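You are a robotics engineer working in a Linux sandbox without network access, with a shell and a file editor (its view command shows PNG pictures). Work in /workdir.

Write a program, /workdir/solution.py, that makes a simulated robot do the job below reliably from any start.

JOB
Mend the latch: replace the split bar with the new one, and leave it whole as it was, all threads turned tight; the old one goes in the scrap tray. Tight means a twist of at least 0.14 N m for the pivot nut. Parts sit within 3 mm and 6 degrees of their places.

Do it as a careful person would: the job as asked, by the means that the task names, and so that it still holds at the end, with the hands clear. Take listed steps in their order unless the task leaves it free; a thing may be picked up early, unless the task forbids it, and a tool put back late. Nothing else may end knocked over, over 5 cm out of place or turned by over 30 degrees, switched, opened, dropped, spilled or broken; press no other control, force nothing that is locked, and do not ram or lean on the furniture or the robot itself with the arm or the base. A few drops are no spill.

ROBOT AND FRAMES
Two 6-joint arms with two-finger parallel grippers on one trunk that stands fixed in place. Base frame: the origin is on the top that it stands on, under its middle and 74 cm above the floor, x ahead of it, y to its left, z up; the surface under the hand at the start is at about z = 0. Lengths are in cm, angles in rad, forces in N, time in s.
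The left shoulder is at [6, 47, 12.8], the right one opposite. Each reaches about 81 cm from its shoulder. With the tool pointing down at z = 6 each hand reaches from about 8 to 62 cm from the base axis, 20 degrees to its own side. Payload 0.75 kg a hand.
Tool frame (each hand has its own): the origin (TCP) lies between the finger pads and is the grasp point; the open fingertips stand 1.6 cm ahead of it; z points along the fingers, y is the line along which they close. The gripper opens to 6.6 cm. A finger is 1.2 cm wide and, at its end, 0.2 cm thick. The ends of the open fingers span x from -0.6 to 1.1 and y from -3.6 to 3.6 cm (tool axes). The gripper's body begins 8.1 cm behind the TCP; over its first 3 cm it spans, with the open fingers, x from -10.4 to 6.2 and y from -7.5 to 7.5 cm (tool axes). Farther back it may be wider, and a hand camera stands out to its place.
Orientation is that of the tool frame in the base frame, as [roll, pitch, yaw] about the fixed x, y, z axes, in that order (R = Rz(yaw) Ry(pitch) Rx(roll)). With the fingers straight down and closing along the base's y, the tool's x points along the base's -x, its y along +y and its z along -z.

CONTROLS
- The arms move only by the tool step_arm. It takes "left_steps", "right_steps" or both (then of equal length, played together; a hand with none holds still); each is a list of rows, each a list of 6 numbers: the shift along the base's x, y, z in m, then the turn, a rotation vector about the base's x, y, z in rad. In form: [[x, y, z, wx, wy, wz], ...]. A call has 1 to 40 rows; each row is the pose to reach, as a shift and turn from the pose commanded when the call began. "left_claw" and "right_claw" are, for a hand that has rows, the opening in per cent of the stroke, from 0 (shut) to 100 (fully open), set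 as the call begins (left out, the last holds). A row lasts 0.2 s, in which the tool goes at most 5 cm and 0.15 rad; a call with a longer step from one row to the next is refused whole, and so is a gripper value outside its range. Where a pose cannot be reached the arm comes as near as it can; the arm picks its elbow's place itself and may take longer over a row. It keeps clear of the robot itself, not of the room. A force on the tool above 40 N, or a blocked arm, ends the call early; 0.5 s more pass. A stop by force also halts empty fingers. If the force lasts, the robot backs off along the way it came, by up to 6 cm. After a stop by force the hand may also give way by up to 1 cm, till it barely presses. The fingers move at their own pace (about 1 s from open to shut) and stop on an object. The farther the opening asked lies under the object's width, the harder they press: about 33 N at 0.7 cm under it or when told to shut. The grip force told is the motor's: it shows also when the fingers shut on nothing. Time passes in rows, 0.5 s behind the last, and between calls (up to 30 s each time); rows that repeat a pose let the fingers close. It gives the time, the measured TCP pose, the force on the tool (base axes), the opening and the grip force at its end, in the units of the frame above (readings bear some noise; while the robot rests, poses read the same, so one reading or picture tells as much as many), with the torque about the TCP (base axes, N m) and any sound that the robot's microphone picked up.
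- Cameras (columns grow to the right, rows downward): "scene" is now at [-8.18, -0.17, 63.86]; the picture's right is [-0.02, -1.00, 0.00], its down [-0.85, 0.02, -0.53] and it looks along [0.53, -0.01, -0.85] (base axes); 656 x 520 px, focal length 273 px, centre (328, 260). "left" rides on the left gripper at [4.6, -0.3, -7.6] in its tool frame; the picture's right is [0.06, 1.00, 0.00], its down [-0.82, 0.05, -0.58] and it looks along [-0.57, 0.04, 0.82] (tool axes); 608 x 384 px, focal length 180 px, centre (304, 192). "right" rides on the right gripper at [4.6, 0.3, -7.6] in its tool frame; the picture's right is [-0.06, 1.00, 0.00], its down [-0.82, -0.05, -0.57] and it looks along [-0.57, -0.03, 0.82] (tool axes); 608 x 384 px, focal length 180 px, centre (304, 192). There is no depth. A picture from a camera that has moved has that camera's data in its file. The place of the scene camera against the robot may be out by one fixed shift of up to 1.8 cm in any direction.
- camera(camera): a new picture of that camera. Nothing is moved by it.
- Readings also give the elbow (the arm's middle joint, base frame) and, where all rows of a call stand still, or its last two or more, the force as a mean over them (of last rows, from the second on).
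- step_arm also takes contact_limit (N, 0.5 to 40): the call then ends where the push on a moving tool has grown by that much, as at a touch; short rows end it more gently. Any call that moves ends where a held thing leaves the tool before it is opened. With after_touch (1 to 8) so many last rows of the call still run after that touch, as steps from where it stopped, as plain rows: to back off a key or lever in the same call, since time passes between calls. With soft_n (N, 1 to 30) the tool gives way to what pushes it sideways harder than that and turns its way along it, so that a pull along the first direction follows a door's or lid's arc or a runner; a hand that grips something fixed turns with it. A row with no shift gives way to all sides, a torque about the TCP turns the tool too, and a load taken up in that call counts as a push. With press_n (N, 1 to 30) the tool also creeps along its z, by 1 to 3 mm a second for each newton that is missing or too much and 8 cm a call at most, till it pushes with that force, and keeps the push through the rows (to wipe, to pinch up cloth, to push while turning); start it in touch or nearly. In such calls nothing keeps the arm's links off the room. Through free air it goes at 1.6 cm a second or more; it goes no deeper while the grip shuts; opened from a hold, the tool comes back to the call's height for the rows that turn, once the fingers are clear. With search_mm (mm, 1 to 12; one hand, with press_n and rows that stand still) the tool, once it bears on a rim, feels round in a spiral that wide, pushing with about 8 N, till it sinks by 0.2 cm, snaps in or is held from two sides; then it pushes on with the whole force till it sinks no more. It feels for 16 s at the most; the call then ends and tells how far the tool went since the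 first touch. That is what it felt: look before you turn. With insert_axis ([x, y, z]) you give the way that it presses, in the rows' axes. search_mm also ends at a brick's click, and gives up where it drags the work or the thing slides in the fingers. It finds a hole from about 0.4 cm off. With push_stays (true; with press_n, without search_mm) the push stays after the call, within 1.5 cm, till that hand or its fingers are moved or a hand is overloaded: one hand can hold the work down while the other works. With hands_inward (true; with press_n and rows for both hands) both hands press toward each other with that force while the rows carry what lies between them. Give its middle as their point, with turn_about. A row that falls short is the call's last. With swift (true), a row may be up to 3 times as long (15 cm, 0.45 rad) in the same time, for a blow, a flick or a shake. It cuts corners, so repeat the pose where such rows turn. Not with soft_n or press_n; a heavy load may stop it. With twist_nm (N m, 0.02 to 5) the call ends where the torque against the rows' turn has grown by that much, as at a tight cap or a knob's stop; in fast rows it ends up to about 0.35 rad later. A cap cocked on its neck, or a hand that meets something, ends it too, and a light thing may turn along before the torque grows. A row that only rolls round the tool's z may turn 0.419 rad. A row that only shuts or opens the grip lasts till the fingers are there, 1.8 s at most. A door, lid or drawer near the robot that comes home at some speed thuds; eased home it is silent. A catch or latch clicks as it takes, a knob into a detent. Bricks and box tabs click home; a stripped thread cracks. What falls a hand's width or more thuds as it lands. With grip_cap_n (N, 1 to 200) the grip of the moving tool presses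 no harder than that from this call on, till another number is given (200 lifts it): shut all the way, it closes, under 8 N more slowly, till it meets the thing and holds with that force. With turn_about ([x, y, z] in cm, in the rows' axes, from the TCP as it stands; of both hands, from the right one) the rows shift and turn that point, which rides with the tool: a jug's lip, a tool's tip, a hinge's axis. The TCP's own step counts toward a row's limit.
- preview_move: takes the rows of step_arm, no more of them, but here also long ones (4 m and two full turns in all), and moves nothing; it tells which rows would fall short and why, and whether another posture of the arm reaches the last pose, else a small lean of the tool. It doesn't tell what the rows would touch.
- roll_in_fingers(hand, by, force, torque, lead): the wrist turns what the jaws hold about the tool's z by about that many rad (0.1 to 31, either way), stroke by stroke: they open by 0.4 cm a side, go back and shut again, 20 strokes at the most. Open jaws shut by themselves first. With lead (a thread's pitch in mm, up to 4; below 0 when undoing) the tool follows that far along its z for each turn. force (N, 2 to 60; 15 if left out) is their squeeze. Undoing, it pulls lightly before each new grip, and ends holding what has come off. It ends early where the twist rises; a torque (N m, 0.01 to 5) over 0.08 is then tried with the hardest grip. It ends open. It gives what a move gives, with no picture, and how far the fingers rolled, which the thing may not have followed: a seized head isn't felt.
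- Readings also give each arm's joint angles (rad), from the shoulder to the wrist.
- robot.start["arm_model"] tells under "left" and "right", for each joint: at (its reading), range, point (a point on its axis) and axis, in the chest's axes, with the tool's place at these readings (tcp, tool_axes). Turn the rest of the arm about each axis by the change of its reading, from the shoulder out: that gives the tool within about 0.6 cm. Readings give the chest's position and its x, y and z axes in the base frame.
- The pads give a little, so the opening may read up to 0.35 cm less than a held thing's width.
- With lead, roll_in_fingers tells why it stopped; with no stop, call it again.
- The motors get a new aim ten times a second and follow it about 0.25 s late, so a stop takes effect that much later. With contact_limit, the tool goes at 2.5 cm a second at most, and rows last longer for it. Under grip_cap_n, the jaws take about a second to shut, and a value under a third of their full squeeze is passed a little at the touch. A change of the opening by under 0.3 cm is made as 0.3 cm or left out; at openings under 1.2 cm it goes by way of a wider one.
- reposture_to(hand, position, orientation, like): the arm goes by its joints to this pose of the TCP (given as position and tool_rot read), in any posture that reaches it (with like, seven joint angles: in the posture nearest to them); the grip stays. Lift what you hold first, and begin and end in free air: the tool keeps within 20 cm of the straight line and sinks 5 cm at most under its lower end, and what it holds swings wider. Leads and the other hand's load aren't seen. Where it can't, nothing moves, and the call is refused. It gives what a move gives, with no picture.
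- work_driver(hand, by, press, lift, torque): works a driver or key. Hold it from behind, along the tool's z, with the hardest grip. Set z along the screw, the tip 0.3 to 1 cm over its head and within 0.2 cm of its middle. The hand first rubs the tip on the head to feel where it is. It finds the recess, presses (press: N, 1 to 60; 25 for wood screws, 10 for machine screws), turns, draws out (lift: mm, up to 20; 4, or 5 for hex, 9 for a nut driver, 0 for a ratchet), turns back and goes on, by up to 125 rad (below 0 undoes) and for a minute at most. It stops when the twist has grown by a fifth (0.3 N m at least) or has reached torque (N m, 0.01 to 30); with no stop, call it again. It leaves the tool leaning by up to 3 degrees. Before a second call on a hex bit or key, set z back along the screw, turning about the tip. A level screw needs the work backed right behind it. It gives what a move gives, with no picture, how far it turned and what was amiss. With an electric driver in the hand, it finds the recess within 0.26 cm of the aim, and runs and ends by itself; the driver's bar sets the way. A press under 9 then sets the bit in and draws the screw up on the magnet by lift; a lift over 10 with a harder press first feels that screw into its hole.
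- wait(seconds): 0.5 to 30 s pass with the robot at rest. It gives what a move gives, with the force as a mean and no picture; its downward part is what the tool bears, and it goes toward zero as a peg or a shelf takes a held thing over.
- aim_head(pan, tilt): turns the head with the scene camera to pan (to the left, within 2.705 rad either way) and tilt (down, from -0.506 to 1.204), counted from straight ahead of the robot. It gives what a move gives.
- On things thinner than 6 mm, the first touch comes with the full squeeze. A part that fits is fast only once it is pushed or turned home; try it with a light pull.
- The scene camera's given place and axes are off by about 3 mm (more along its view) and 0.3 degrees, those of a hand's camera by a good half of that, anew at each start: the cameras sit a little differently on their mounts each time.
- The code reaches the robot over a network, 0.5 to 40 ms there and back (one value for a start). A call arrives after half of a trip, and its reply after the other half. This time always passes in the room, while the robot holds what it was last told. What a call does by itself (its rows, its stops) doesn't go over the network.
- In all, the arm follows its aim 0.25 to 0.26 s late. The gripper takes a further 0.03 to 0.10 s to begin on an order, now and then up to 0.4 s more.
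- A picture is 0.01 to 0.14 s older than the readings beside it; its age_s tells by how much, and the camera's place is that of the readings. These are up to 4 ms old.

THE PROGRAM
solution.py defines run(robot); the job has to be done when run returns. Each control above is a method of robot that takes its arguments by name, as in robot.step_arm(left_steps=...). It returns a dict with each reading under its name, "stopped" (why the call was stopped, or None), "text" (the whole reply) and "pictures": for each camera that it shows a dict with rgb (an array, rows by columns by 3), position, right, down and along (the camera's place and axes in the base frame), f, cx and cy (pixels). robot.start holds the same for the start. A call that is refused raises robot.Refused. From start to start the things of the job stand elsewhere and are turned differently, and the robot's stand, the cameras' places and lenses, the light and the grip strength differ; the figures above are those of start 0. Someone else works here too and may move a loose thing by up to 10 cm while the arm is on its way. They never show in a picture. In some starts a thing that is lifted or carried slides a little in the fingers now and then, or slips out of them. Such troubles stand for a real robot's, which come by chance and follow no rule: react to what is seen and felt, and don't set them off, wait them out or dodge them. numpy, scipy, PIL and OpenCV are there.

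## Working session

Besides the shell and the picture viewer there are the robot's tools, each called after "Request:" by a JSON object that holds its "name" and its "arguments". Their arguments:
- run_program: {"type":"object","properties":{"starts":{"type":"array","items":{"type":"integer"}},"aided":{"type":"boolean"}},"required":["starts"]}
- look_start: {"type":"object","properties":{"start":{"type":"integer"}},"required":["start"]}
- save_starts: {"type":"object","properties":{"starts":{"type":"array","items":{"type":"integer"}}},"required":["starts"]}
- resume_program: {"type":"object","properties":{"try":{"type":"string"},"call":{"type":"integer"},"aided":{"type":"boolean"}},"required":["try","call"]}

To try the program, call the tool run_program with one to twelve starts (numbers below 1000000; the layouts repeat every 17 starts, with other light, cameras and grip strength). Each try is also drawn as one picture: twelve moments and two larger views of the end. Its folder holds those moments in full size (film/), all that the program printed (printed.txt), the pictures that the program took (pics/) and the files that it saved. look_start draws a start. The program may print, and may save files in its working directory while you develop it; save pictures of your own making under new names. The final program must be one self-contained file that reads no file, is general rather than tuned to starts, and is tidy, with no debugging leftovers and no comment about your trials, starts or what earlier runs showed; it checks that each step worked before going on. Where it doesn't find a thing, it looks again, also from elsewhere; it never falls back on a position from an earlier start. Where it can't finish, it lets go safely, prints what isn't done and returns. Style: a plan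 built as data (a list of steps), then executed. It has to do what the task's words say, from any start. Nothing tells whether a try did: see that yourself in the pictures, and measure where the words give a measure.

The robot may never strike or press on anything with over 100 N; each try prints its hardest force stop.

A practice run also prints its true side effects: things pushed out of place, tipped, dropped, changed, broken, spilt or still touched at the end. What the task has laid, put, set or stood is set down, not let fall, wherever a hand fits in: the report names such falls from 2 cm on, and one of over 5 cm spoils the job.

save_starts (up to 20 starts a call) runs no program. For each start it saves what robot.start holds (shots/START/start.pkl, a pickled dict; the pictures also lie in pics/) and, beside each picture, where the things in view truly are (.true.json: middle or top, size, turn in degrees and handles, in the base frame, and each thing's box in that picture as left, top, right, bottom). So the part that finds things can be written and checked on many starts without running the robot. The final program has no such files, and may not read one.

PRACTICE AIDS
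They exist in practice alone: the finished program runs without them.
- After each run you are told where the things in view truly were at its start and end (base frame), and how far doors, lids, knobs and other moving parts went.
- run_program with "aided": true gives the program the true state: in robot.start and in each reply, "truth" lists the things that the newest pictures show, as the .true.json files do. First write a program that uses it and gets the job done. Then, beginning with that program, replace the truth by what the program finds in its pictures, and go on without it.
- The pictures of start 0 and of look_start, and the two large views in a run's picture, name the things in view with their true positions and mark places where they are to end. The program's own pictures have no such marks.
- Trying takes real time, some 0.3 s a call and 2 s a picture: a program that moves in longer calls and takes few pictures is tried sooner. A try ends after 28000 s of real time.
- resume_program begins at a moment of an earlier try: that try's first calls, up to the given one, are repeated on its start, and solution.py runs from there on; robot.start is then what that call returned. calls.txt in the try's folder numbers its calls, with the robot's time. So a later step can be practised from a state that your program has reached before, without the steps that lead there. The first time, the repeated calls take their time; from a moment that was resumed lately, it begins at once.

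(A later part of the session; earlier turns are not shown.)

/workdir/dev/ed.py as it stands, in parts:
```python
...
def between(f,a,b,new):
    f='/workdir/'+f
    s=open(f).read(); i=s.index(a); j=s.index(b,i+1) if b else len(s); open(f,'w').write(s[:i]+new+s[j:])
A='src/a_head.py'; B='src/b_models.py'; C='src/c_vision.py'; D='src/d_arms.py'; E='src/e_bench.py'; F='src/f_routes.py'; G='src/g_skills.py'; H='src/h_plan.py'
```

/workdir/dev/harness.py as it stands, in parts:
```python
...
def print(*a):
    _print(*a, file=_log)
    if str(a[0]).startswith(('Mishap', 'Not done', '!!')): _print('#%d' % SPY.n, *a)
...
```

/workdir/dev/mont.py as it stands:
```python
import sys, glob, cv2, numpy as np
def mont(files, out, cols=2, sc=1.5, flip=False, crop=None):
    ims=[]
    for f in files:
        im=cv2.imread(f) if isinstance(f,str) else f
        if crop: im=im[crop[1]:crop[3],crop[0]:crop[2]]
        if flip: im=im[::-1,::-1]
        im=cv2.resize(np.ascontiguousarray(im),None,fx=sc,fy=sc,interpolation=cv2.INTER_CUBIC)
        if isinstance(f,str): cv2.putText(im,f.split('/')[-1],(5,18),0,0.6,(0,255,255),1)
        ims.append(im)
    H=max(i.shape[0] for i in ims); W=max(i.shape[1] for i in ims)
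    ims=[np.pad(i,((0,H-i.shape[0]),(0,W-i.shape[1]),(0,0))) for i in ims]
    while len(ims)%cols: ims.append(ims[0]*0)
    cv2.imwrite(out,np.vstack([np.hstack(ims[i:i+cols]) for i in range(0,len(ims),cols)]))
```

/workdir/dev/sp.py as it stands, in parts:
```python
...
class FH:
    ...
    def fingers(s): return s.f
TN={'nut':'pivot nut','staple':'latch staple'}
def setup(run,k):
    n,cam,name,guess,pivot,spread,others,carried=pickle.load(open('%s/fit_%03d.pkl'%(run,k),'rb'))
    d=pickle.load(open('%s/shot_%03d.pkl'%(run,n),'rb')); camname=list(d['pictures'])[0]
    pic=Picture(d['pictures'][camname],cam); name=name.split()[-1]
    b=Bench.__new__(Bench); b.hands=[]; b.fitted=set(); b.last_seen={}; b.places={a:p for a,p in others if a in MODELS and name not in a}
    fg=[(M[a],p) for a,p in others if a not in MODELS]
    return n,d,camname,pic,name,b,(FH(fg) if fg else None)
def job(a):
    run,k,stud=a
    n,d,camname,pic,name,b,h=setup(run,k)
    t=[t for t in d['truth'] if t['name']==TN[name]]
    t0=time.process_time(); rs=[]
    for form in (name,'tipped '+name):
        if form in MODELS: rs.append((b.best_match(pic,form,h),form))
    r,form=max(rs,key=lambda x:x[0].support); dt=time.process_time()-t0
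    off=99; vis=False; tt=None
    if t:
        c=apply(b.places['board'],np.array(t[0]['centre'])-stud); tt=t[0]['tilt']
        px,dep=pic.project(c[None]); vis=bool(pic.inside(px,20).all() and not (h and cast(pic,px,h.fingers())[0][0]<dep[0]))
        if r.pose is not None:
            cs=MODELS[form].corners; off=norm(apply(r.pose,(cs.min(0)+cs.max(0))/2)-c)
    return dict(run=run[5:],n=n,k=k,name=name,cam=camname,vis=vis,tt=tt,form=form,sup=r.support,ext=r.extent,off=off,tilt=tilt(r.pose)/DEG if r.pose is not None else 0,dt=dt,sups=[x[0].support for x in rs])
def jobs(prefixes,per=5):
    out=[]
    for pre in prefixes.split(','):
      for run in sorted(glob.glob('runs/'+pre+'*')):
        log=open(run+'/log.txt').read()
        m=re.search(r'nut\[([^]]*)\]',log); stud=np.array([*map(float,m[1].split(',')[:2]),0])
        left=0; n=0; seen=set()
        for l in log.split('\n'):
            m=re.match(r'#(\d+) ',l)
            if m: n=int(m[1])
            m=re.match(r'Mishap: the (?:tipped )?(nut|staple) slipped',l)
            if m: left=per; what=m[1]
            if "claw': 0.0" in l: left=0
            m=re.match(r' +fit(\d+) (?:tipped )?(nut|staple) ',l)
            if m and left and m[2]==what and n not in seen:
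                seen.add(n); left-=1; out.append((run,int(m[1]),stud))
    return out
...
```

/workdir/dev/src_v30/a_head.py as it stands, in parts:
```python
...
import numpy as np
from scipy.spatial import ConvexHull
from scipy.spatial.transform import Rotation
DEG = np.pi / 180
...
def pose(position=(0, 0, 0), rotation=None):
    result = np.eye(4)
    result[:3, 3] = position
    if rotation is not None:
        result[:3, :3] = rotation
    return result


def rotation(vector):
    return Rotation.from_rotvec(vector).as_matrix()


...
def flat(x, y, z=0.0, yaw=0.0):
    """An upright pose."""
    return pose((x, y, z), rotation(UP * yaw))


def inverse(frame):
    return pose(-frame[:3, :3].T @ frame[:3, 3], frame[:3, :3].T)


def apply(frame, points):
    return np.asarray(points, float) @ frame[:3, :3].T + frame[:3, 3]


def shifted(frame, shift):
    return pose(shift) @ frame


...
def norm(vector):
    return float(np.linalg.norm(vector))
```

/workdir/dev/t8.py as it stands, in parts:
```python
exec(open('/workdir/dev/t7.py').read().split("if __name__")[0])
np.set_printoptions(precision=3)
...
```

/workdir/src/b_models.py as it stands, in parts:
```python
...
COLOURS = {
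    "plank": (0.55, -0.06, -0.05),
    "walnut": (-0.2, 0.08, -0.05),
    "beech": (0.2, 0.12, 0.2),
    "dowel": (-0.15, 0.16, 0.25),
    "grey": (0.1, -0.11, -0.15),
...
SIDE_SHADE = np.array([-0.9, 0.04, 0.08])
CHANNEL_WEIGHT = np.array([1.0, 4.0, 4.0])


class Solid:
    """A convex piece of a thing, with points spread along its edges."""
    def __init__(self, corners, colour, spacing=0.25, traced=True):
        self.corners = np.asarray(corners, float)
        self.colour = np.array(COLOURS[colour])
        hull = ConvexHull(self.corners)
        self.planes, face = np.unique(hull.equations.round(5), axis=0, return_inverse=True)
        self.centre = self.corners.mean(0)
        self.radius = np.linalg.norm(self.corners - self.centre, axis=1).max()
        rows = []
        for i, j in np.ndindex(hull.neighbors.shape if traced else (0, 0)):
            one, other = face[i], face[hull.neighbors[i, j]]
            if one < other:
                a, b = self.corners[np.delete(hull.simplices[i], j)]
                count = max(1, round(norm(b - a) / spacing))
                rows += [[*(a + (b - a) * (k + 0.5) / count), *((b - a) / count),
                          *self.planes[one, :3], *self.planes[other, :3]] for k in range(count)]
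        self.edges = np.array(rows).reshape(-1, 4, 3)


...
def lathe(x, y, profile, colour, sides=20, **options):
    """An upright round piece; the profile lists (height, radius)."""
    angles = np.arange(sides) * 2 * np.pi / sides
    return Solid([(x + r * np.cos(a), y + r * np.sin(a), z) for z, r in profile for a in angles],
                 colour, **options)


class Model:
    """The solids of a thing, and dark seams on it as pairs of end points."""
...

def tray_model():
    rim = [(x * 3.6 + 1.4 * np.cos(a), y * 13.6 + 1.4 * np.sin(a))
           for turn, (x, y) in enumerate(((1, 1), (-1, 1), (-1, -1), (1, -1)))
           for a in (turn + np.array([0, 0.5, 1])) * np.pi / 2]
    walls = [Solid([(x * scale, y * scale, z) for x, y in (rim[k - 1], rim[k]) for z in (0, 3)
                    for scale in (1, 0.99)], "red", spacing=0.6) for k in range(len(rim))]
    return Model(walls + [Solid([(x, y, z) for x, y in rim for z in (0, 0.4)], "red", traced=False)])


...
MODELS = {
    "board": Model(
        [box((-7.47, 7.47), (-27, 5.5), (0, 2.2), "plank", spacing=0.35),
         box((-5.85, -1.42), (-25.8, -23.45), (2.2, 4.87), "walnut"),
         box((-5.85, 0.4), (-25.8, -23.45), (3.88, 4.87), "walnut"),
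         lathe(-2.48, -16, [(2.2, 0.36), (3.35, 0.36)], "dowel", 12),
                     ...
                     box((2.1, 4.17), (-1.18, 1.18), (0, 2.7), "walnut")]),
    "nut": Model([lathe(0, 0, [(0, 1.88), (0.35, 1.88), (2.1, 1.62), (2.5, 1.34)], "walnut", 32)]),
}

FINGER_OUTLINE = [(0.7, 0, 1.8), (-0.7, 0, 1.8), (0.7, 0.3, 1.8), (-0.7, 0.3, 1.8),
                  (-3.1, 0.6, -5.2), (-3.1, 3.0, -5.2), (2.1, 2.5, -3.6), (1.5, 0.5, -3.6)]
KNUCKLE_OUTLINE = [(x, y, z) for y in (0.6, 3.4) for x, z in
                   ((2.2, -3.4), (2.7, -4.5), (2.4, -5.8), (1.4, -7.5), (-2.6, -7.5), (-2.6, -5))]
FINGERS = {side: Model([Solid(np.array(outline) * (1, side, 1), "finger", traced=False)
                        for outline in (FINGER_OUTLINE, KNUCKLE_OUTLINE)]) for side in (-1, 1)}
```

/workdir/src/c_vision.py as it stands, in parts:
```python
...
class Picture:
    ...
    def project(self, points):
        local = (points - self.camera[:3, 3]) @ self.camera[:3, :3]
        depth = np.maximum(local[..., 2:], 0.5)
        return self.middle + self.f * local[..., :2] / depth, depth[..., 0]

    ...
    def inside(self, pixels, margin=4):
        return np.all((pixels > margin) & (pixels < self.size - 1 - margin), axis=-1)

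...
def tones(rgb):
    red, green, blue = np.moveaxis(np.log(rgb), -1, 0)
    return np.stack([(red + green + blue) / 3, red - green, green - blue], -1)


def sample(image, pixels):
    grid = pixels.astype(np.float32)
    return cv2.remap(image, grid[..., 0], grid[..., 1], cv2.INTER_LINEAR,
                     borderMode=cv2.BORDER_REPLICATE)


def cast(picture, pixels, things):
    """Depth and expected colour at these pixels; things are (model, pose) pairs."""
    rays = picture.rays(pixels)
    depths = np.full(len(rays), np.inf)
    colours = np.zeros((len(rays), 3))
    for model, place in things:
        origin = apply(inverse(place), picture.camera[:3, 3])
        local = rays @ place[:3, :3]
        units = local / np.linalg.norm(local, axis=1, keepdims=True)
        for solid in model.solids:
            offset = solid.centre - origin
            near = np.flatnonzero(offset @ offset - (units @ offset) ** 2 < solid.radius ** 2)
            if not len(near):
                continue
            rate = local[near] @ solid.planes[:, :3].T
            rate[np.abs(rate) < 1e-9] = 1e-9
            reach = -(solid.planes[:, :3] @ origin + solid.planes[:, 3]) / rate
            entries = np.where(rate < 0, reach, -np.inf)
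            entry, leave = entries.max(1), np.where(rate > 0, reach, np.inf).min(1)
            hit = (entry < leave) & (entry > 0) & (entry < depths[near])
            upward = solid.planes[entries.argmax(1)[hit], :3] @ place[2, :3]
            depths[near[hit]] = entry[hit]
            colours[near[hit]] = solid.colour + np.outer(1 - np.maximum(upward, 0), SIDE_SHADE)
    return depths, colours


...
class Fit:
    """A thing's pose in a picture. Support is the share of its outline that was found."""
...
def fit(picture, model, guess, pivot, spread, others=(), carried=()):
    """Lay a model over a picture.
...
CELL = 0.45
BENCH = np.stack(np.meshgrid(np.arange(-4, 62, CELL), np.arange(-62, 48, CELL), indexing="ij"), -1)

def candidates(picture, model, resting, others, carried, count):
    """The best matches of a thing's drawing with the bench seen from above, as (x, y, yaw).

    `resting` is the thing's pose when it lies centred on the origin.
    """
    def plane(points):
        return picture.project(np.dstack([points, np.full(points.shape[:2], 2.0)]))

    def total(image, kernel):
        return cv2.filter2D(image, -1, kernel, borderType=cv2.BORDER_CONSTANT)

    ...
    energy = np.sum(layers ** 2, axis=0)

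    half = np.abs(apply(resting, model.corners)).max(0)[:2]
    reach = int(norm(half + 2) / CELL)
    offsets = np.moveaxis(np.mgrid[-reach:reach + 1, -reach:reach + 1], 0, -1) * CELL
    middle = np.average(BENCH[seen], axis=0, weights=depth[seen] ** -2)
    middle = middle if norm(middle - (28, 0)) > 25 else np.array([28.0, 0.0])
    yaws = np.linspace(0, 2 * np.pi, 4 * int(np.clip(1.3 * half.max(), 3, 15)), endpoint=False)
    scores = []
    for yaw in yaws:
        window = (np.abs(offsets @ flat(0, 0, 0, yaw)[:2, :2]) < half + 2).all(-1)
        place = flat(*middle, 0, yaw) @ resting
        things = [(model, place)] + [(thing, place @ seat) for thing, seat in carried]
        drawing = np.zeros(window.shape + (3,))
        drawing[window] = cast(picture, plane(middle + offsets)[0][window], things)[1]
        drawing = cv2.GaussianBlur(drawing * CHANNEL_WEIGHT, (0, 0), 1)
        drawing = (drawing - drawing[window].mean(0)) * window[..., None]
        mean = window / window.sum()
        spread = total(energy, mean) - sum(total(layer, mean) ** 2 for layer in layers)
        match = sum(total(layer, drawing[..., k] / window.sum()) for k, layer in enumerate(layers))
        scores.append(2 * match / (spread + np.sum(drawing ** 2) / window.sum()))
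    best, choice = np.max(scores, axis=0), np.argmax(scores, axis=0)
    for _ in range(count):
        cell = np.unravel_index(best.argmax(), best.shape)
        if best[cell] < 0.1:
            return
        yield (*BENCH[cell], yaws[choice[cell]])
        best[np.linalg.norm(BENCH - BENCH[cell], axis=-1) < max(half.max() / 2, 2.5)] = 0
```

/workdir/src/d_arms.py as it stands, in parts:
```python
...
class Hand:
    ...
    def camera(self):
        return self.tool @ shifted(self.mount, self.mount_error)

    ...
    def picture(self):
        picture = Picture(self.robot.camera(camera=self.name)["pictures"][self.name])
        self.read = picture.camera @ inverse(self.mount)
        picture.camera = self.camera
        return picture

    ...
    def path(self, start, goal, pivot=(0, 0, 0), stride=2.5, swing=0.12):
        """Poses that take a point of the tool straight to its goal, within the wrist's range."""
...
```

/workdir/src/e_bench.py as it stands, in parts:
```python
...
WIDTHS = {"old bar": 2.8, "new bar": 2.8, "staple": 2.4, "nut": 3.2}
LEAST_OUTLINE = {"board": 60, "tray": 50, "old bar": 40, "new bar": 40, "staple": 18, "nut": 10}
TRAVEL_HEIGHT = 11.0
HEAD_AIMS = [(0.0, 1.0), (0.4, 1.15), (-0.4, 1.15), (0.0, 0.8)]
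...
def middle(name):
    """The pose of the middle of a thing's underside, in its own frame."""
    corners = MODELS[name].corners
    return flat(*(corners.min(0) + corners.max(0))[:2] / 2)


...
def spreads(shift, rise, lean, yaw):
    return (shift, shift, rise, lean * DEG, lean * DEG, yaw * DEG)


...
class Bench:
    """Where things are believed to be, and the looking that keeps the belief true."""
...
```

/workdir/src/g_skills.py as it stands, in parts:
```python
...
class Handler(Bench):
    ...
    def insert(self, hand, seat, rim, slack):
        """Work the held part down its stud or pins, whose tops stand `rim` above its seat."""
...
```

```bash
cd /workdir && cp -r src dev/src_v33 && python3 - <<'EOF'
import sys; sys.path.insert(0,'/workdir/dev'); from ed import *
# tipped models
sub(B,'''        self.colour = np.array(COLOURS[colour])
''','''        self.colour = colour
''')
sub(C,'''solid.colour + np.outer(''','''COLOURS[solid.colour] + np.outer(''')
sub(B,'''def tray_model():''','''def tipped(solids, angle):
    """The model of a part that has fallen over about its x axis, with its middle over the origin."""
    turn = pose(rotation=rotation((angle, 0, 0)))
    corners = apply(turn, Model(solids).corners)
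    low, high = corners.min(0), corners.max(0)
    lie = shifted(turn, -np.append((low + high)[:2] / 2, low[2]))
    return Model([Solid(apply(lie, solid.corners), solid.colour) for solid in solids])


def tray_model():''')
sub(B,'''"walnut", 32)]),
}
''','''"walnut", 32)]),
}
TOPPLE = {"tipped staple": 90 * DEG, "tipped nut": 126 * DEG}
MODELS["tipped staple"] = tipped(MODELS["staple"].solids, TOPPLE["tipped staple"])
MODELS["tipped nut"] = tipped([lathe(0, 0, [(0, 1.88), (0.35, 1.88)], "walnut"),
                               lathe(0, 0, [(0.35, 1.5), (2.1, 1.6), (2.5, 1.25)], "walnut")],
                              TOPPLE["tipped nut"])
''')
sub(E,'''LEAST_OUTLINE = {"board": 60, "tray": 50, "old bar": 40, "new bar": 40, "staple": 18, "nut": 10}''','''LEAST_OUTLINE = {"board": 60, "tray": 50, "old bar": 40, "new bar": 40,
                 "staple": 18, "nut": 10, "tipped staple": 18, "tipped nut": 10}''')
between(C,'''    scores = []
    for yaw in yaws:''','''    for _ in range(count):''','''    scores = []
    for yaw in yaws:
        window = (np.abs(offsets @ flat(0, 0, 0, yaw)[:2, :2]) < half + 2).all(-1)
        place = flat(*middle, 0, yaw) @ resting
        things = [(model, place)] + [(thing, place @ seat) for thing, seat in carried]
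        depths, expected = cast(picture, plane(middle + offsets)[0][window], things)
        mean = window / window.sum()
        spread = total(energy, mean) - sum(total(layer, mean) ** 2 for layer in layers)
        for ground in grounds:
            drawing = np.zeros(window.shape + (3,))
            drawing[window] = expected - np.outer(depths < np.inf, ground)
            drawing = cv2.GaussianBlur(drawing * CHANNEL_WEIGHT, (0, 0), 1)
            drawing = (drawing - drawing[window].mean(0)) * window[..., None]
            match = sum(total(layer, drawing[..., k] / window.sum()) for k, layer in enumerate(layers))
            scores.append(2 * match / (spread + np.sum(drawing ** 2) / window.sum()))
    best, choice = np.max(scores, axis=0), np.argmax(scores, axis=0) // len(grounds)
''')
sub(C,'''    scores = []
    for yaw in yaws:''','''    grounds = [(0, 0, 0), COLOURS["plank"]] if half.max() < 5 else [(0, 0, 0)]
    scores = []
    for yaw in yaws:''')
EOF
cat > /tmp/p1.py <<'EOF'
SMALL=('nut','staple','tipped nut','tipped staple')
LEVELS={'nut':(0,2.2,3.0,4.2),'staple':(0,2.2,3.2),'tipped nut':(0,2.2),'tipped staple':(0,2.2)}
def restings(self,picture,name,x,y,yaw):
    eye = picture.camera[:3, 3]
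    for level in LEVELS[name]:
        yield flat(*(eye + ((x, y, 1) - eye) * (1 - level / (eye[2] - 1)))[:2], level, yaw)
Bench.restings=restings
def best_match(self, picture, name, hand=None):
        model, resting = MODELS[name], inverse(middle(name))
        others = self.things(name) + (hand.fingers() if hand else [])
        spread = spreads(1, 0.4, float(os.environ.get('LEAN',8)), 10)
        best = Fit(None)
        for x, y, yaw in candidates(picture, model, resting, others, [], 3):
            for turn in (0,) if name in ("nut", "staple") else (0, np.pi):
                for pivot in self.restings(picture, name, x, y, yaw + turn):
                    found = fit(picture, model, pivot @ resting, pivot, spread, others)
                    if found.extent > LEAST_OUTLINE[name] * (1 if hand else 0.4) and found.support > best.support: best=found
            if best.support > 0.85:
                break
        return best
Bench.best_match=best_match
EOF
export OMP_NUM_THREADS=1 OPENBLAS_NUM_THREADS=1; time PATCH=/tmp/p1.py python3 dev/sp.py 033 | cut -c1-130
```

```text
missed 033_start0 #94 fit24 left nut true tilt 0: tipped nut sup 0.00/0.59 ext 22 off 1.4 tilt 13
missed 033_start0 #126 fit45 left staple true tilt 13: staple sup 0.65/0.61 ext 44 off 19.5 tilt 30
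missed 033_start0 #129 fit52 left staple true tilt 13: staple sup 0.62/0.00 ext 50 off 19.2 tilt 25
missed 033_start0 #249 fit139 left staple true tilt 13: staple sup 0.54/0.44 ext 23 off 27.0 tilt 11
missed 033_start0 #252 fit142 scene staple true tilt 13: staple sup 0.66/0.61 ext 20 off 28.9 tilt 5
missed 033_start0 #254 fit145 scene staple true tilt 13: staple sup 0.66/0.65 ext 22 off 26.0 tilt 8
missed 033_start0 #256 fit148 scene staple true tilt 13: staple sup 0.68/0.68 ext 31 off 62.2 tilt 18
missed 033_start0 #258 fit152 left staple true tilt 13: staple sup 0.55/0.45 ext 51 off 10.8 tilt 18
WRONG  033_start10 #96 fit19 left nut true tilt 0: tipped nut sup 0.78/0.84 ext 14 off 0.8 tilt 1
missed 033_start10 #101 fit27 left nut true tilt 0: nut sup 0.00/0.00 ext 0 off 99.0 tilt 0
missed 033_start11 #90 fit19 left nut true tilt 27: tipped nut sup 0.69/0.71 ext 12 off 38.9 tilt 3
missed 033_start13 #119 fit57 left staple true tilt 0: staple sup 0.00/0.00 ext 0 off 99.0 tilt 0
missed 033_start13 #122 fit63 left staple true tilt 0: staple sup 0.00/0.00 ext 0 off 99.0 tilt 0
missed 033_start13 #232 fit153 scene staple true tilt 0: staple sup 0.67/0.63 ext 20 off 26.1 tilt 4
missed 033_start13 #234 fit156 scene staple true tilt 0: tipped staple sup 0.61/0.65 ext 20 off 29.4 tilt 1
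missed 033_start13 #236 fit161 scene staple true tilt 0: tipped staple sup 0.67/0.70 ext 23 off 29.7 tilt 1
missed 033_start13 #353 fit294 left nut true tilt 0: nut sup 0.61/0.00 ext 11 off 25.9 tilt 2
missed 033_start13 #355 fit296 left nut true tilt 0: nut sup 0.54/0.00 ext 11 off 23.6 tilt 2
WRONG  033_start15 #95 fit21 left nut true tilt 0: nut sup 0.92/0.59 ext 11 off 15.7 tilt 7
missed 033_start15 #119 fit34 left staple true tilt 0: tipped staple sup 0.58/0.64 ext 29 off 13.4 tilt 7
missed 033_start15 #136 fit46 left staple true tilt 13: staple sup 0.68/0.65 ext 42 off 11.2 tilt 9
missed 033_start15 #139 fit49 scene staple true tilt 13: staple sup 0.72/0.71 ext 21 off 25.0 tilt 7
WRONG  033_start15 #141 fit52 scene staple true tilt 13: tipped staple sup 0.70/0.74 ext 24 off 26.3 tilt 2
WRONG  033_start15 #143 fit55 scene staple true tilt 13: staple sup 0.74/0.68 ext 26 off 28.4 tilt 7
missed 033_start15 #145 fit60 left staple true tilt 13: staple sup 0.61/0.48 ext 60 off 28.6 tilt 2
missed 033_start15 #271 fit189 left staple true tilt 13: staple sup 0.57/0.47 ext 56 off 28.8 tilt 5
WRONG  033_start15 #274 fit194 scene staple true tilt 13: staple sup 0.75/0.71 ext 22 off 28.6 tilt 7
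WRONG  033_start15 #276 fit197 scene staple true tilt 13: staple sup 0.74/0.69 ext 23 off 25.0 tilt 9
WRONG  033_start15 #278 fit200 scene staple true tilt 13: staple sup 0.73/0.68 ext 25 off 29.2 tilt 7
missed 033_start15 #280 fit205 left staple true tilt 13: staple sup 0.61/0.29 ext 60 off 29.4 tilt 2
missed 033_start15 #367 fit286 left nut true tilt 0: tipped nut sup 0.00/0.40 ext 12 off 21.5 tilt 0
missed 033_start15 #385 fit295 left nut true tilt 0: tipped nut sup 0.47/0.55 ext 11 off 15.1 tilt 2
WRONG  033_start15 #388 fit298 scene nut true tilt 0: nut sup 1.00/0.78 ext 5 off 2.9 tilt 1
WRONG  033_start15 #390 fit301 scene nut true tilt 0: tipped nut sup 0.64/1.00 ext 10 off 5.0 tilt 3
WRONG  033_start15 #392 fit304 scene nut true tilt 0: nut sup 1.00/1.00 ext 6 off 3.1 tilt 1
missed 033_start15 #394 fit308 left nut true tilt 0: nut sup 0.55/0.47 ext 12 off 18.1 tilt 10
missed 033_start15 #415 fit325 left nut true tilt 0: tipped nut sup 0.51/0.60 ext 10 off 13.9 tilt 2
WRONG  033_start15 #418 fit328 scene nut true tilt 0: nut sup 1.00/0.99 ext 5 off 3.0 tilt 0
missed 033_start3 #95 fit19 left nut true tilt 0: tipped nut sup 0.00/0.49 ext 13 off 3.5 tilt 2
WRONG  033_start3 #98 fit24 scene nut true tilt 0: nut sup 0.85/0.74 ext 8 off 3.7 tilt 1
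missed 033_start3 #109 fit41 left nut true tilt 0: nut sup 0.53/0.41 ext 12 off 21.6 tilt 8
missed 033_start3 #154 fit77 right staple true tilt 0: tipped staple sup 0.67/0.67 ext 29 off 32.7 tilt 9
missed 033_start3 #157 fit80 scene staple true tilt 0: tipped staple sup 0.65/0.71 ext 24 off 23.4 tilt 1
missed 033_start3 #159 fit83 scene staple true tilt 0: tipped staple sup 0.61/0.64 ext 26 off 23.7 tilt 3
missed 033_start3 #161 fit86 scene staple true tilt 0: tipped staple sup 0.60/0.65 ext 24 off 23.7 tilt 0
missed 033_start3 #163 fit91 left staple true tilt 0: staple sup 0.54/0.00 ext 31 off 17.9 tilt 25
WRONG  033_start6 #136 fit41 right staple true tilt 0: staple sup 0.80/0.70 ext 42 off 18.7 tilt 3
missed 033_start6 #138 fit45 right staple true tilt 0: staple sup 0.00/0.00 ext 0 off 99.0 tilt 0
missed 033_start6 #140 fit49 right staple true tilt 0: tipped staple sup 0.40/0.52 ext 25 off 43.7 tilt 8
missed 033_start6 #235 fit124 scene staple true tilt 13: tipped staple sup 0.63/0.67 ext 20 off 26.9 tilt 4
missed 033_start6 #237 fit127 scene staple true tilt 13: tipped staple sup 0.64/0.67 ext 24 off 26.9 tilt 3
missed 033_start6 #239 fit130 scene staple true tilt 13: staple sup 0.66/0.64 ext 21 off 24.9 tilt 11
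missed 033_start6 #241 fit134 left staple true tilt 13: tipped staple sup 0.47/0.58 ext 30 off 19.3 tilt 13
WRONG  033_start8 #92 fit24 scene nut true tilt 126: nut sup 0.84/0.65 ext 8 off 1.4 tilt 0
missed 033_start8 #94 fit29 left nut true tilt 126: nut sup 0.66/0.57 ext 21 off 0.2 tilt 10
WRONG  033_start8 #100 fit41 scene nut true tilt 126: nut sup 0.82/0.71 ext 8 off 1.3 tilt 1
hand {'good': 19, 'missed': 28, 'WRONG': 3, 'none': 4}
scene {'good': 8, 'missed': 13, 'WRONG': 12, 'none': 0}
mean s 3.4
real	2m31.817s
user	4m51.559s
sys	0m4.635s
```

```bash
cd /workdir && cat > dev/diffimg.py <<'EOF'
import sys; sys.path.insert(0,'dev')
from sp import *
from mont import mont
ims=[]
for a in sys.argv[1:]:
    run,k=a.split(':'); n,d,camname,pic,name,b,h=setup('runs/'+run,int(k))
    others=b.things(name)+(h.fingers() if h else [])
    pixels,depth=pic.project(np.dstack([BENCH,np.full(BENCH.shape[:2],2.0)]))
    seen=pic.inside(pixels)&(depth>1)
    raw=sample(pic.smooth,pixels); colours=tones(raw); dep,exp=cast(pic,pixels.reshape(-1,2),others); colours-=exp.reshape(colours.shape)
    colours=(colours-np.median(colours[seen],axis=0))*seen[...,None]*CHANNEL_WEIGHT
    ims.append(cv2.resize(np.hstack([(raw[::-1,::-1,::-1]*seen[::-1,::-1,None]).clip(0,255),(128+100*colours[::-1,::-1,[2,0,1]]).clip(0,255)]).astype('u1'),None,fx=1.6,fy=1.6))
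mont(ims,'v/a.png',2,1)
EOF
python3 dev/diffimg.py 033_start0:139 033_start0:142 033_start3:77 033_start15:295 033_start15:189 033_start6:41
```

```text
(no output)
```

View /workdir/v/a.png

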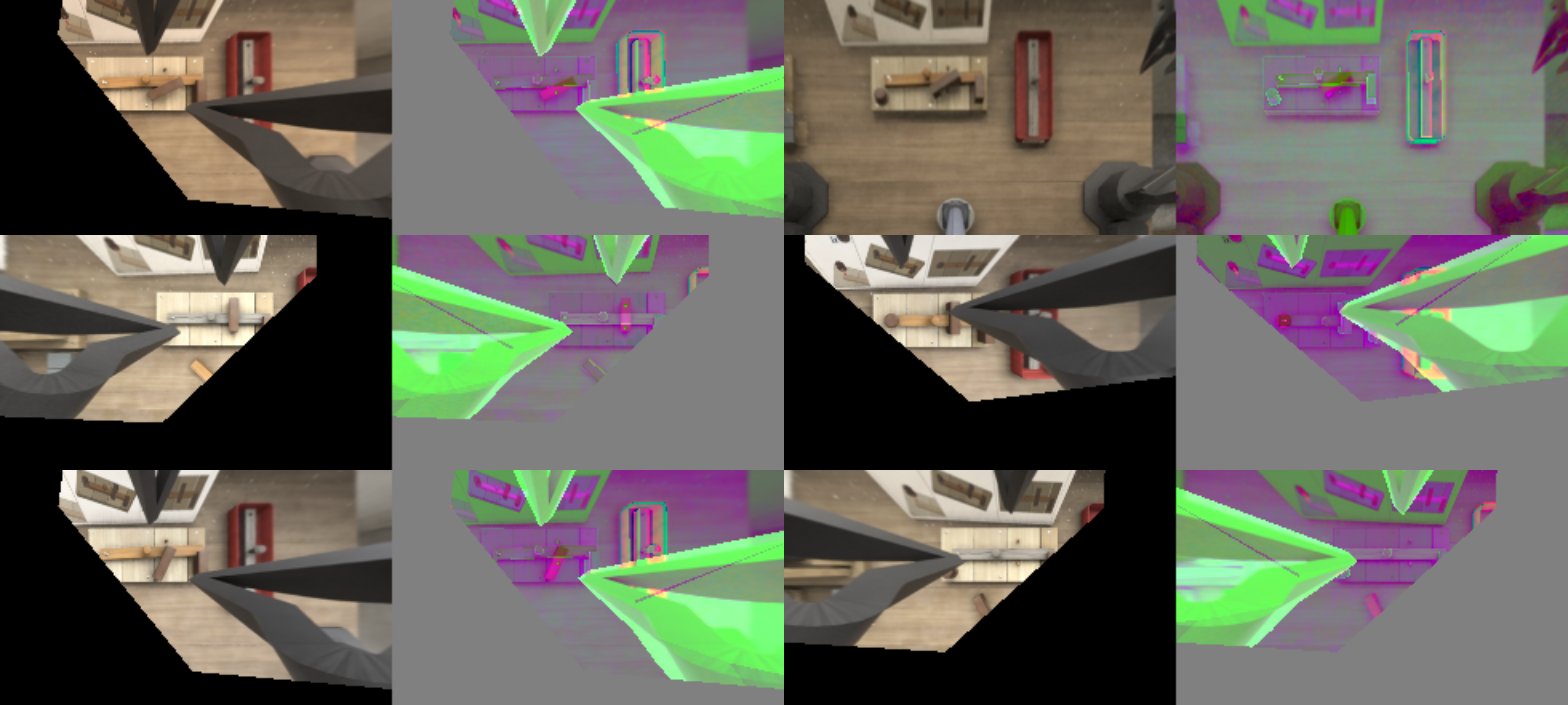

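```bash
cd /workdir && python3 - <<'EOF'
import sys; sys.path.insert(0,'/workdir/dev'); from ed import *
between(C,'def candidates(',None,'''def candidates(picture, model, resting, others, carried, near):
    """The best matches of a thing's drawing with the bench seen from above, as (x, y, yaw).

    `resting` is the thing's pose when it lies centred on the origin; `near` is a likely spot or None.
    """
    def plane(points):
        return picture.project(np.dstack([points, np.full(points.shape[:2], 2.0)]))

    def total(image, kernel):
        return cv2.filter2D(image, -1, kernel, borderType=cv2.BORDER_CONSTANT)

    pixels, depth = plane(BENCH)
    depths, expected = cast(picture, pixels.reshape(-1, 2), others)
    in_front = binary_dilation(depths.reshape(depth.shape) < 0.6 * depth, iterations=2)
    seen = picture.inside(pixels) & (depth > 1) & ~in_front
    if seen.sum() < 500:
        return
    colours = tones(sample(picture.smooth, pixels)) - expected.reshape(*depth.shape, 3)
    colours = (colours - np.median(colours[seen], axis=0)) * seen[..., None] * CHANNEL_WEIGHT
    layers = np.moveaxis(colours, -1, 0).astype(np.float32)
    energy = np.sum(layers ** 2, axis=0)

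    half = np.abs(apply(resting, model.corners)).max(0)[:2]
    reach = int(norm(half + 2) / CELL)
    offsets = np.moveaxis(np.mgrid[-reach:reach + 1, -reach:reach + 1], 0, -1) * CELL
    middle = np.array([28.0, 0.0]) if near is None else near
    yaws = np.linspace(0, 2 * np.pi, 4 * int(np.clip(1.3 * half.max(), 3, 15)), endpoint=False)
    grounds = [(0, 0, 0), COLOURS["plank"]] if half.max() < 5 else [(0, 0, 0)]
    scores = []
    for yaw in yaws:
        window = (np.abs(offsets @ flat(0, 0, 0, yaw)[:2, :2]) < half + 2).all(-1)
        place = flat(*middle, 0, yaw) @ resting
        things = [(model, place)] + [(thing, place @ seat) for thing, seat in carried]
        depths, expected = cast(picture, plane(middle + offsets)[0][window], things)
        mean = window / window.sum()
        spread = total(energy, mean) - sum(total(layer, mean) ** 2 for layer in layers)
        for ground in grounds:
            drawing = np.zeros(window.shape + (3,))
            drawing[window] = expected - np.outer(depths < np.inf, ground)
            drawing = cv2.GaussianBlur(drawing * CHANNEL_WEIGHT, (0, 0), 1)
            drawing = (drawing - drawing[window].mean(0)) * window[..., None]
            match = sum(total(layer, drawing[..., k] / window.sum()) for k, layer in enumerate(layers))
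            scores.append(2 * match / (spread + np.sum(drawing ** 2) / window.sum()))
    best, choice = np.max(scores, axis=0), np.argmax(scores, axis=0) // len(grounds)
    if near is not None:
        best /= 1 + (np.linalg.norm(BENCH - near, axis=-1) / 18) ** 2
    for _ in range(3):
        cell = np.unravel_index(best.argmax(), best.shape)
        if best[cell] < 0.1:
            return
        yield (*BENCH[cell], yaws[choice[cell]])
        best[np.linalg.norm(BENCH - BENCH[cell], axis=-1) < max(half.max() / 2, 2.5)] = 0
''')
sub(A,'from scipy.spatial import ConvexHull','from scipy.ndimage import binary_dilation\nfrom scipy.spatial import ConvexHull')
s=open('dev/sp.py').read()
s=s.replace("    run,k,stud=a\n","    run,k,stud,near=a\n").replace("    t0=time.process_time(); rs=[]","    b.near=near\n    t0=time.process_time(); rs=[]")
s=s.replace("out.append((run,int(m[1]),stud))","out.append((run,int(m[1]),stud,near))")
s=s.replace("            if m: n=int(m[1])\n","            if m: n=int(m[1])\n            m=re.search(r' p \\[([^]]*)\\]',l)\n            if m: last=np.array(m[1].split(',')[:2],float)\n").replace("left=per; what=m[1]","left=per; what=m[1]; near=last")
s=s.replace("""            if "claw': 0.0" in l: left=0\n""","""            if "claw': 0.0" in l or 'contact_limit' in l: left=0\n""")
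s=s.replace("not (h and cast(pic,px,h.fingers())[0][0]<dep[0]))","not (h and cast(pic,px,h.fingers())[0][0]<dep[0]) and (not h or pic.camera[2,3]>22))")
open('dev/sp.py','w').write(s)
s=open('/tmp/p1.py').read().replace("others, [], 3)","others, [], self.near)"); open('/tmp/p1.py','w').write(s)
EOF
export OMP_NUM_THREADS=1 OPENBLAS_NUM_THREADS=1; time PATCH=/tmp/p1.py python3 dev/sp.py 033 | cut -c1-130
```

```text
WRONG  033_start10 #96 fit19 left nut true tilt 0: tipped nut sup 0.78/0.83 ext 14 off 0.9 tilt 2
WRONG  033_start10 #138 fit54 left staple true tilt 90: staple sup 0.99/0.92 ext 20 off 2.6 tilt 6
WRONG  033_start11 #97 fit29 scene nut true tilt 27: tipped nut sup 0.82/0.93 ext 16 off 0.6 tilt 3
WRONG  033_start11 #99 fit33 left nut true tilt 27: nut sup 0.95/0.66 ext 12 off 1.5 tilt 3
WRONG  033_start15 #271 fit189 left staple true tilt 13: staple sup 0.79/0.50 ext 23 off 8.8 tilt 7
missed 033_start15 #274 fit194 scene staple true tilt 13: staple sup 0.71/0.43 ext 12 off 8.9 tilt 1
missed 033_start15 #276 fit197 scene staple true tilt 13: staple sup 0.62/0.43 ext 15 off 4.2 tilt 3
missed 033_start15 #278 fit200 scene staple true tilt 13: staple sup 0.63/0.44 ext 14 off 4.3 tilt 5
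WRONG  033_start15 #280 fit205 left staple true tilt 13: tipped staple sup 0.61/0.79 ext 28 off 10.1 tilt 4
WRONG  033_start15 #388 fit298 scene nut true tilt 0: nut sup 1.00/0.77 ext 5 off 3.0 tilt 0
WRONG  033_start15 #390 fit301 scene nut true tilt 0: nut sup 1.00/0.75 ext 5 off 2.9 tilt 0
WRONG  033_start15 #392 fit304 scene nut true tilt 0: nut sup 1.00/1.00 ext 6 off 3.3 tilt 0
WRONG  033_start15 #415 fit325 left nut true tilt 0: nut sup 0.92/0.62 ext 16 off 2.2 tilt 8
WRONG  033_start15 #418 fit328 scene nut true tilt 0: nut sup 1.00/0.75 ext 5 off 3.0 tilt 0
WRONG  033_start3 #95 fit19 left nut true tilt 0: nut sup 0.92/0.48 ext 17 off 1.3 tilt 2
WRONG  033_start3 #98 fit24 scene nut true tilt 0: nut sup 0.85/0.74 ext 8 off 3.7 tilt 1
missed 033_start3 #154 fit77 right staple true tilt 0: staple sup 0.52/0.41 ext 62 off 9.5 tilt 7
missed 033_start3 #157 fit80 scene staple true tilt 0: tipped staple sup 0.61/0.61 ext 10 off 9.3 tilt 1
missed 033_start3 #159 fit83 scene staple true tilt 0: tipped staple sup 0.63/0.64 ext 17 off 9.8 tilt 3
missed 033_start3 #161 fit86 scene staple true tilt 0: tipped staple sup 0.63/0.69 ext 13 off 8.5 tilt 1
WRONG  033_start6 #136 fit41 right staple true tilt 0: staple sup 0.78/0.78 ext 36 off 15.7 tilt 3
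WRONG  033_start6 #140 fit49 right staple true tilt 0: tipped staple sup 0.59/0.78 ext 64 off 11.3 tilt 3
missed 033_start6 #235 fit124 scene staple true tilt 13: staple sup 0.54/0.48 ext 11 off 9.5 tilt 2
missed 033_start6 #237 fit127 scene staple true tilt 13: staple sup 0.53/0.51 ext 13 off 9.9 tilt 3
missed 033_start6 #239 fit130 scene staple true tilt 13: staple sup 0.55/0.33 ext 11 off 9.6 tilt 2
missed 033_start8 #97 fit36 left nut true tilt 126: tipped nut sup 0.67/0.70 ext 19 off 0.5 tilt 4
hand {'good': 40, 'missed': 2, 'WRONG': 9, 'none': 3}
scene {'good': 18, 'missed': 9, 'WRONG': 6, 'none': 0}
mean s 3.3
real	2m26.272s
user	4m43.488s
sys	0m4.448s
```

```bash
cd /workdir && cat > /tmp/dbg.py <<'EOF'
import sys; sys.path.insert(0,'dev')
import sp
from sp import *
from mont import mont
src=open('src/c_vision.py').read(); src=src[src.index('def candidates('):].replace("    for _ in range(3):","    G.update(locals())\n    for _ in range(3):").replace("best[np.linalg.norm(BENCH - BENCH[cell]","G.setdefault('b0',best.copy()); best[np.linalg.norm(BENCH - BENCH[cell]")
exec(src)
ims=[]
for run,k,near in (('033_start3',77,(39,-17)),('033_start15',189,(36,3)),('033_start6',124,(37,-18))):
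    G={}
    n,d,camname,pic,name,b,h=setup('runs/'+run,k)
    print([np.round(c,1) for c in candidates(pic,MODELS[name],inverse(middle(name)),b.things(name)+(h.fingers() if h else []),[],np.array(near))],G['b0'].max())
    i,j=int((near[0]+4)/CELL),int((near[1]+62)/CELL); w=(slice(i-30,i+30),slice(j-30,j+30))
    print(G['colours'][i,j].round(2),G['colours'][i-6,j].round(2),G['colours'][i,j+8].round(2), G['drawing'][G['reach'],G['reach']].round(2))
    dr=np.zeros((60,60,3)); s=G['drawing'].shape[0]; dr[:s,:s]=G['drawing']
    ims.append(cv2.resize(np.hstack([(128+100*G['colours'][w][...,[2,0,1]]).clip(0,255),(128+100*dr[...,[2,0,1]]).clip(0,255),np.dstack([G['b0'][w]*400]*3).clip(0,255)]).astype('u1'),None,fx=4,fy=4,interpolation=0))
mont(ims,'v/a.png',1,1)
EOF
python3 /tmp/dbg.py
```

```text
[array([ 35.6, -15.2,   1.6]), array([ 35.6, -20.6,   1.6]), array([ 37.4, -17. ,   0. ])] 0.32312239729415654
[-0.11  0.73  0.53] [-0.61  0.67  0.19] [0.08 0.06 0.13] [-0.55  0.41  0.  ]
[array([32.9,  3.3,  2.8]), array([35.2,  4.6,  0.6]), array([33.8, -4.8,  2.8])] 0.46559689531842835
[-0.71  0.75  0.35] [-0.68  0.81  0.35] [-0.33  0.09  0.08] [-0.5   0.39 -0.01]
[array([ 35.2, -21. ,   5.3]), array([ 35.2, -16.5,   0.9]), array([ 41. , -24.6,   0. ])] 0.4509378245465188
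[-0.75  0.53  0.05] [-0.73  0.55  0.13] [-1.01  0.13  0.21] [-0.46  0.37 -0.02]
```

View /workdir/v/a.png

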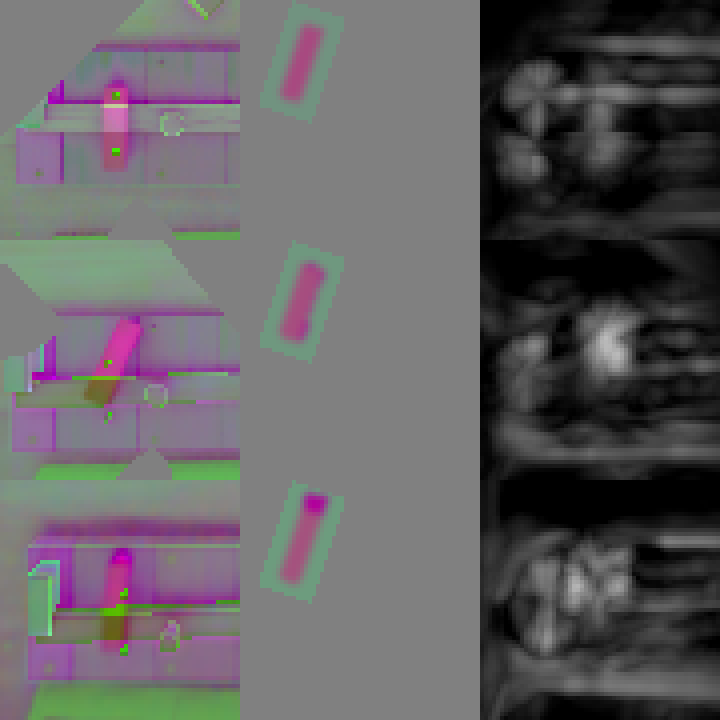

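```bash
cd /workdir && cat >> /tmp/dbg.py <<'EOF'
G={}
n,d,camname,pic,name,b,h=setup('runs/033_start3',77)
list(candidates(pic,MODELS[name],inverse(middle(name)),b.things(name)+h.fingers(),[],np.array((39,-17))))
i,j=int((37.4+4)/CELL),int((-17+62)/CELL)
print(np.round([s[i,j] for s in G['scores']],2))
np.set_printoptions(linewidth=200,precision=1,suppress=True)
for k in range(3): print(G['colours'][i-14:i+14:2,j-7:j+8,k])
EOF
python3 /tmp/dbg.py | tail -48
```

```text
[-0.71  0.75  0.35] [-0.68  0.81  0.35] [-0.33  0.09  0.08] [-0.5   0.39 -0.01]
[array([ 35.2, -21. ,   5.3]), array([ 35.2, -16.5,   0.9]), array([ 41. , -24.6,   0. ])] 0.4509378245465188
[-0.75  0.53  0.05] [-0.73  0.55  0.13] [-1.01  0.13  0.21] [-0.46  0.37 -0.02]
[0.14 0.29 0.12 0.25 0.1  0.17 0.06 0.07 0.04 0.04 0.07 0.07 0.03 0.06
 0.06 0.15 0.09 0.21 0.13 0.26 0.14 0.29 0.12 0.25 0.1  0.17 0.05 0.07
 0.04 0.04 0.07 0.07 0.03 0.06 0.06 0.15 0.09 0.21 0.13 0.26]
[[ 0.  -0.   0.   0.   0.  -0.  -0.  -0.  -0.  -0.  -0.  -0.  -0.  -0.1 -0. ]
 [-0.  -0.   0.   0.  -0.  -0.1 -0.1 -0.  -0.  -0.  -0.  -0.  -0.  -0.1 -0. ]
 [-0.  -0.  -0.  -0.  -0.1 -0.2 -0.2 -0.1 -0.1 -0.1 -0.1 -0.1 -0.1 -0.2 -0. ]
 [-0.  -0.1 -0.1 -0.1 -0.2 -0.4 -0.5 -0.4 -0.3 -0.3 -0.2 -0.1 -0.2 -0.3 -0.1]
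 [-0.1 -0.1 -0.2 -0.5 -0.8 -0.9 -1.  -0.9 -0.7 -0.4 -0.3 -0.3 -0.3 -0.3 -0.1]
 [-0.2 -0.3 -0.4 -0.5 -0.5  0.2  1.  -0.6 -0.7 -0.7 -0.6 -0.5 -0.4 -0.5 -0.3]
 [-1.  -1.1 -1.1 -0.6 -0.6 -0.6 -0.6 -0.6 -0.8 -1.5 -1.4 -1.2 -1.1 -1.3 -0.9]
 [ 0.1  0.1 -0.1 -0.2 -0.2 -0.1 -0.1 -0.1 -0.3 -0.3 -0.1  0.   0.1  0.1  0.1]
 [ 0.1  0.  -0.1 -0.1 -0.1 -0.1 -0.1 -0.2 -0.3 -0.2 -0.1  0.   0.1  0.1  0.1]
 [ 0.1  0.1 -0.  -0.1 -0.  -0.1 -0.1 -0.1 -0.3 -0.2 -0.1  0.   0.1  0.1  0.1]
 [-0.3 -0.3 -0.5 -0.5 -0.5 -0.5 -0.5 -0.5 -0.7 -0.7 -0.5 -0.4 -0.4 -0.4 -0.4]
 [-0.2 -0.2 -0.4 -0.5 -0.5 -0.5 -0.5 -0.5 -0.7 -0.7 -0.5 -0.3 -0.3 -0.4 -0.3]
 [-0.1 -0.2 -0.3 -0.5 -0.5  1.1  1.1 -0.5 -0.7 -0.5 -0.4 -0.2 -0.2 -0.3 -0.2]
 [-0.1 -0.1 -0.3 -0.4 -0.4 -0.4 -0.4 -0.4 -0.6 -0.3 -0.2 -0.1 -0.1 -0.2 -0.1]]
[[-0.2 -0.2 -0.2 -0.2 -0.2 -0.1 -0.  -0.2 -0.2 -0.1 -0.2 -0.1 -0.1 -0.1 -0.1]
 [-0.2 -0.2 -0.2 -0.2 -0.2  0.   0.  -0.  -0.1 -0.2 -0.1 -0.1 -0.1 -0.1 -0.2]
 [-0.1  0.  -0.1 -0.1 -0.   0.1  0.1  0.1  0.1  0.   0.   0.   0.  -0.  -0.1]
 [-0.   0.1  0.   0.   0.   0.1  0.1  0.1  0.1  0.1  0.1  0.1  0.1  0.   0. ]
 [ 0.   0.1  0.1  0.2  0.3  0.4  0.4  0.4  0.3  0.1  0.1  0.1  0.1  0.1  0. ]
 [ 0.1  0.1  0.1  0.5  0.5 -0.4 -0.5  0.7  0.7  0.2  0.1  0.1  0.1  0.1  0.1]
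 [ 0.1  0.1  0.4  0.6  0.5  0.6  0.6  0.7  0.6  0.2  0.1  0.1  0.1  0.1  0.1]
 [ 0.1  0.1  0.3  0.8  0.8  0.8  0.8  0.8  0.7  0.1  0.1  0.1  0.1  0.1  0.1]
 [ 0.1  0.1  0.3  0.7  0.7  0.8  0.8  0.8  0.7  0.1  0.1  0.1  0.1  0.1  0.1]
 [ 0.1  0.1  0.2  0.6  0.6  0.7  0.7  0.7  0.7  0.1  0.1  0.1  0.1  0.1  0.1]
 [ 0.   0.   0.1  0.4  0.4  0.4  0.4  0.4  0.4  0.1  0.   0.  -0.   0.  -0. ]
 [ 0.1  0.1  0.2  0.4  0.4  0.4  0.4  0.4  0.5  0.1  0.1  0.   0.1  0.1  0.1]
 [ 0.   0.   0.2  0.4  0.3 -0.7 -0.6  0.4  0.4  0.1  0.1  0.   0.   0.1  0.1]
 [-0.   0.   0.1  0.3  0.3  0.3  0.3  0.3  0.3  0.1  0.  -0.  -0.1  0.   0. ]]
[[-0.   0.  -0.2 -0.3 -0.1  0.1  0.2  0.1  0.1  0.1  0.1  0.1  0.1 -0.  -0.1]
 [-0.   0.  -0.1 -0.2 -0.   0.1  0.2  0.1  0.1  0.   0.   0.1  0.1 -0.  -0.1]
 [ 0.   0.1  0.1  0.   0.1  0.2  0.2  0.2  0.1  0.1  0.1  0.1  0.1  0.  -0. ]
 [ 0.1  0.1  0.1  0.1  0.1  0.2  0.2  0.2  0.1  0.1  0.1  0.1  0.1  0.1  0. ]
 [ 0.1  0.1  0.1  0.1  0.2  0.2  0.3  0.2  0.3  0.2  0.2  0.2  0.1  0.   0. ]
 [ 0.1  0.1  0.1  0.   0.  -1.1 -1.4  0.2  0.3  0.2  0.2  0.2  0.2  0.   0. ]
 [ 0.2  0.2  0.2  0.1  0.2  0.2  0.2  0.2  0.2  0.3  0.3  0.2  0.2  0.2  0.1]
 [ 0.1  0.1  0.2  0.5  0.6  0.5  0.6  0.6  0.5  0.1  0.2  0.1  0.1  0.1  0.1]
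 [ 0.1  0.1  0.2  0.4  0.5  0.5  0.5  0.5  0.5  0.1  0.2  0.1  0.1  0.1  0.1]
 [ 0.1  0.1  0.2  0.3  0.4  0.5  0.5  0.5  0.4  0.1  0.2  0.1  0.1  0.1  0.1]
 [-0.  -0.1 -0.  -0.1 -0.1 -0.  -0.  -0.   0.1 -0.   0.  -0.  -0.1 -0.1 -0. ]
 [ 0.1  0.1  0.1 -0.1 -0.1 -0.  -0.   0.   0.1  0.2  0.2  0.1  0.   0.1  0.1]
 [ 0.1  0.1  0.  -0.1 -0.1 -1.6 -1.6 -0.1  0.1  0.2  0.1  0.1  0.1  0.   0. ]
 [ 0.1  0.1  0.1 -0.1 -0.1 -0.1 -0.1 -0.1  0.1  0.1  0.1  0.1  0.  -0.   0. ]]
```

```bash
cd /workdir && python3 - <<'EOF'
import sys; sys.path.insert(0,'/workdir/dev'); from ed import *
sub(B,'''CHANNEL_WEIGHT = np.array([1.0, 4.0, 4.0])
''','''CHANNEL_WEIGHT = np.array([1.0, 4.0, 4.0])
WALNUT_MIX = np.array([[0.2, 0], [0, 5], [0, -5]])  # mainly its purple tinge, which no ground has
''')
sub(C,'''    colours = (colours - np.median(colours[seen], axis=0)) * seen[..., None] * CHANNEL_WEIGHT
''','''    mix = WALNUT_MIX if model.solids[0].colour == "walnut" else np.diag(CHANNEL_WEIGHT)
    colours = (colours - np.median(colours[seen], axis=0)) * seen[..., None] @ mix
''')
between(C,'    grounds = [(0, 0, 0)','    if near is not None','''    scores = []
    for yaw in yaws:
        window = (np.abs(offsets @ flat(0, 0, 0, yaw)[:2, :2]) < half + 2).all(-1)
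        place = flat(*middle, 0, yaw) @ resting
        things = [(model, place)] + [(thing, place @ seat) for thing, seat in carried]
        drawing = np.zeros(window.shape + (3,))
        drawing[window] = cast(picture, plane(middle + offsets)[0][window], things)[1]
        drawing = cv2.GaussianBlur(drawing, (0, 0), 1) @ mix
        drawing = (drawing - drawing[window].mean(0)) * window[..., None]
        mean = window / window.sum()
        spread = total(energy, mean) - sum(total(layer, mean) ** 2 for layer in layers)
        match = sum(total(layer, drawing[..., k] / window.sum()) for k, layer in enumerate(layers))
        scores.append(2 * match / (spread + np.sum(drawing ** 2) / window.sum()))
    best, choice = np.max(scores, axis=0), np.argmax(scores, axis=0)
''')
EOF
cat > dev/cand.py <<'EOF'
import sys; sys.path.insert(0,'dev')
from sp import *
def cj(a):
    run,k,stud,near=a
    n,d,camname,pic,name,b,h=setup(run,k)
    t=[t for t in d['truth'] if t['name']==TN[name]]
    if not t: return None
    c=apply(b.places['board'],np.array(t[0]['centre'])-stud); px,dep=pic.project(c[None])
    if not (pic.inside(px,20).all() and not (h and cast(pic,px,h.fingers())[0][0]<dep[0]) and (not h or pic.camera[2,3]>22)): return None
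    eye=pic.camera[:3,3]; c2=eye+(c-eye)*(eye[2]-1.3)/(eye[2]-c[2])
    cs=list(candidates(pic,MODELS[name],inverse(middle(name)),b.things(name)+(h.fingers() if h else []),[],near))
    return run[5:],k,camname,name,[round(norm(np.array(x[:2])-c2[:2]),1) for x in cs]
if __name__=='__main__':
    with Pool() as p: res=[r for r in p.map(cj,jobs(sys.argv[1]),1) if r]
    for r in res:
        if not r[4] or r[4][0]>1.5: print(r)
    print(len(res),'first',sum(bool(r[4]) and r[4][0]<=1.5 for r in res),'any',sum(min(r[4] or [9])<=1.5 for r in res))
EOF
export OMP_NUM_THREADS=1 OPENBLAS_NUM_THREADS=1; python3 dev/cand.py 033
```

```text
60 first 60 any 60
```

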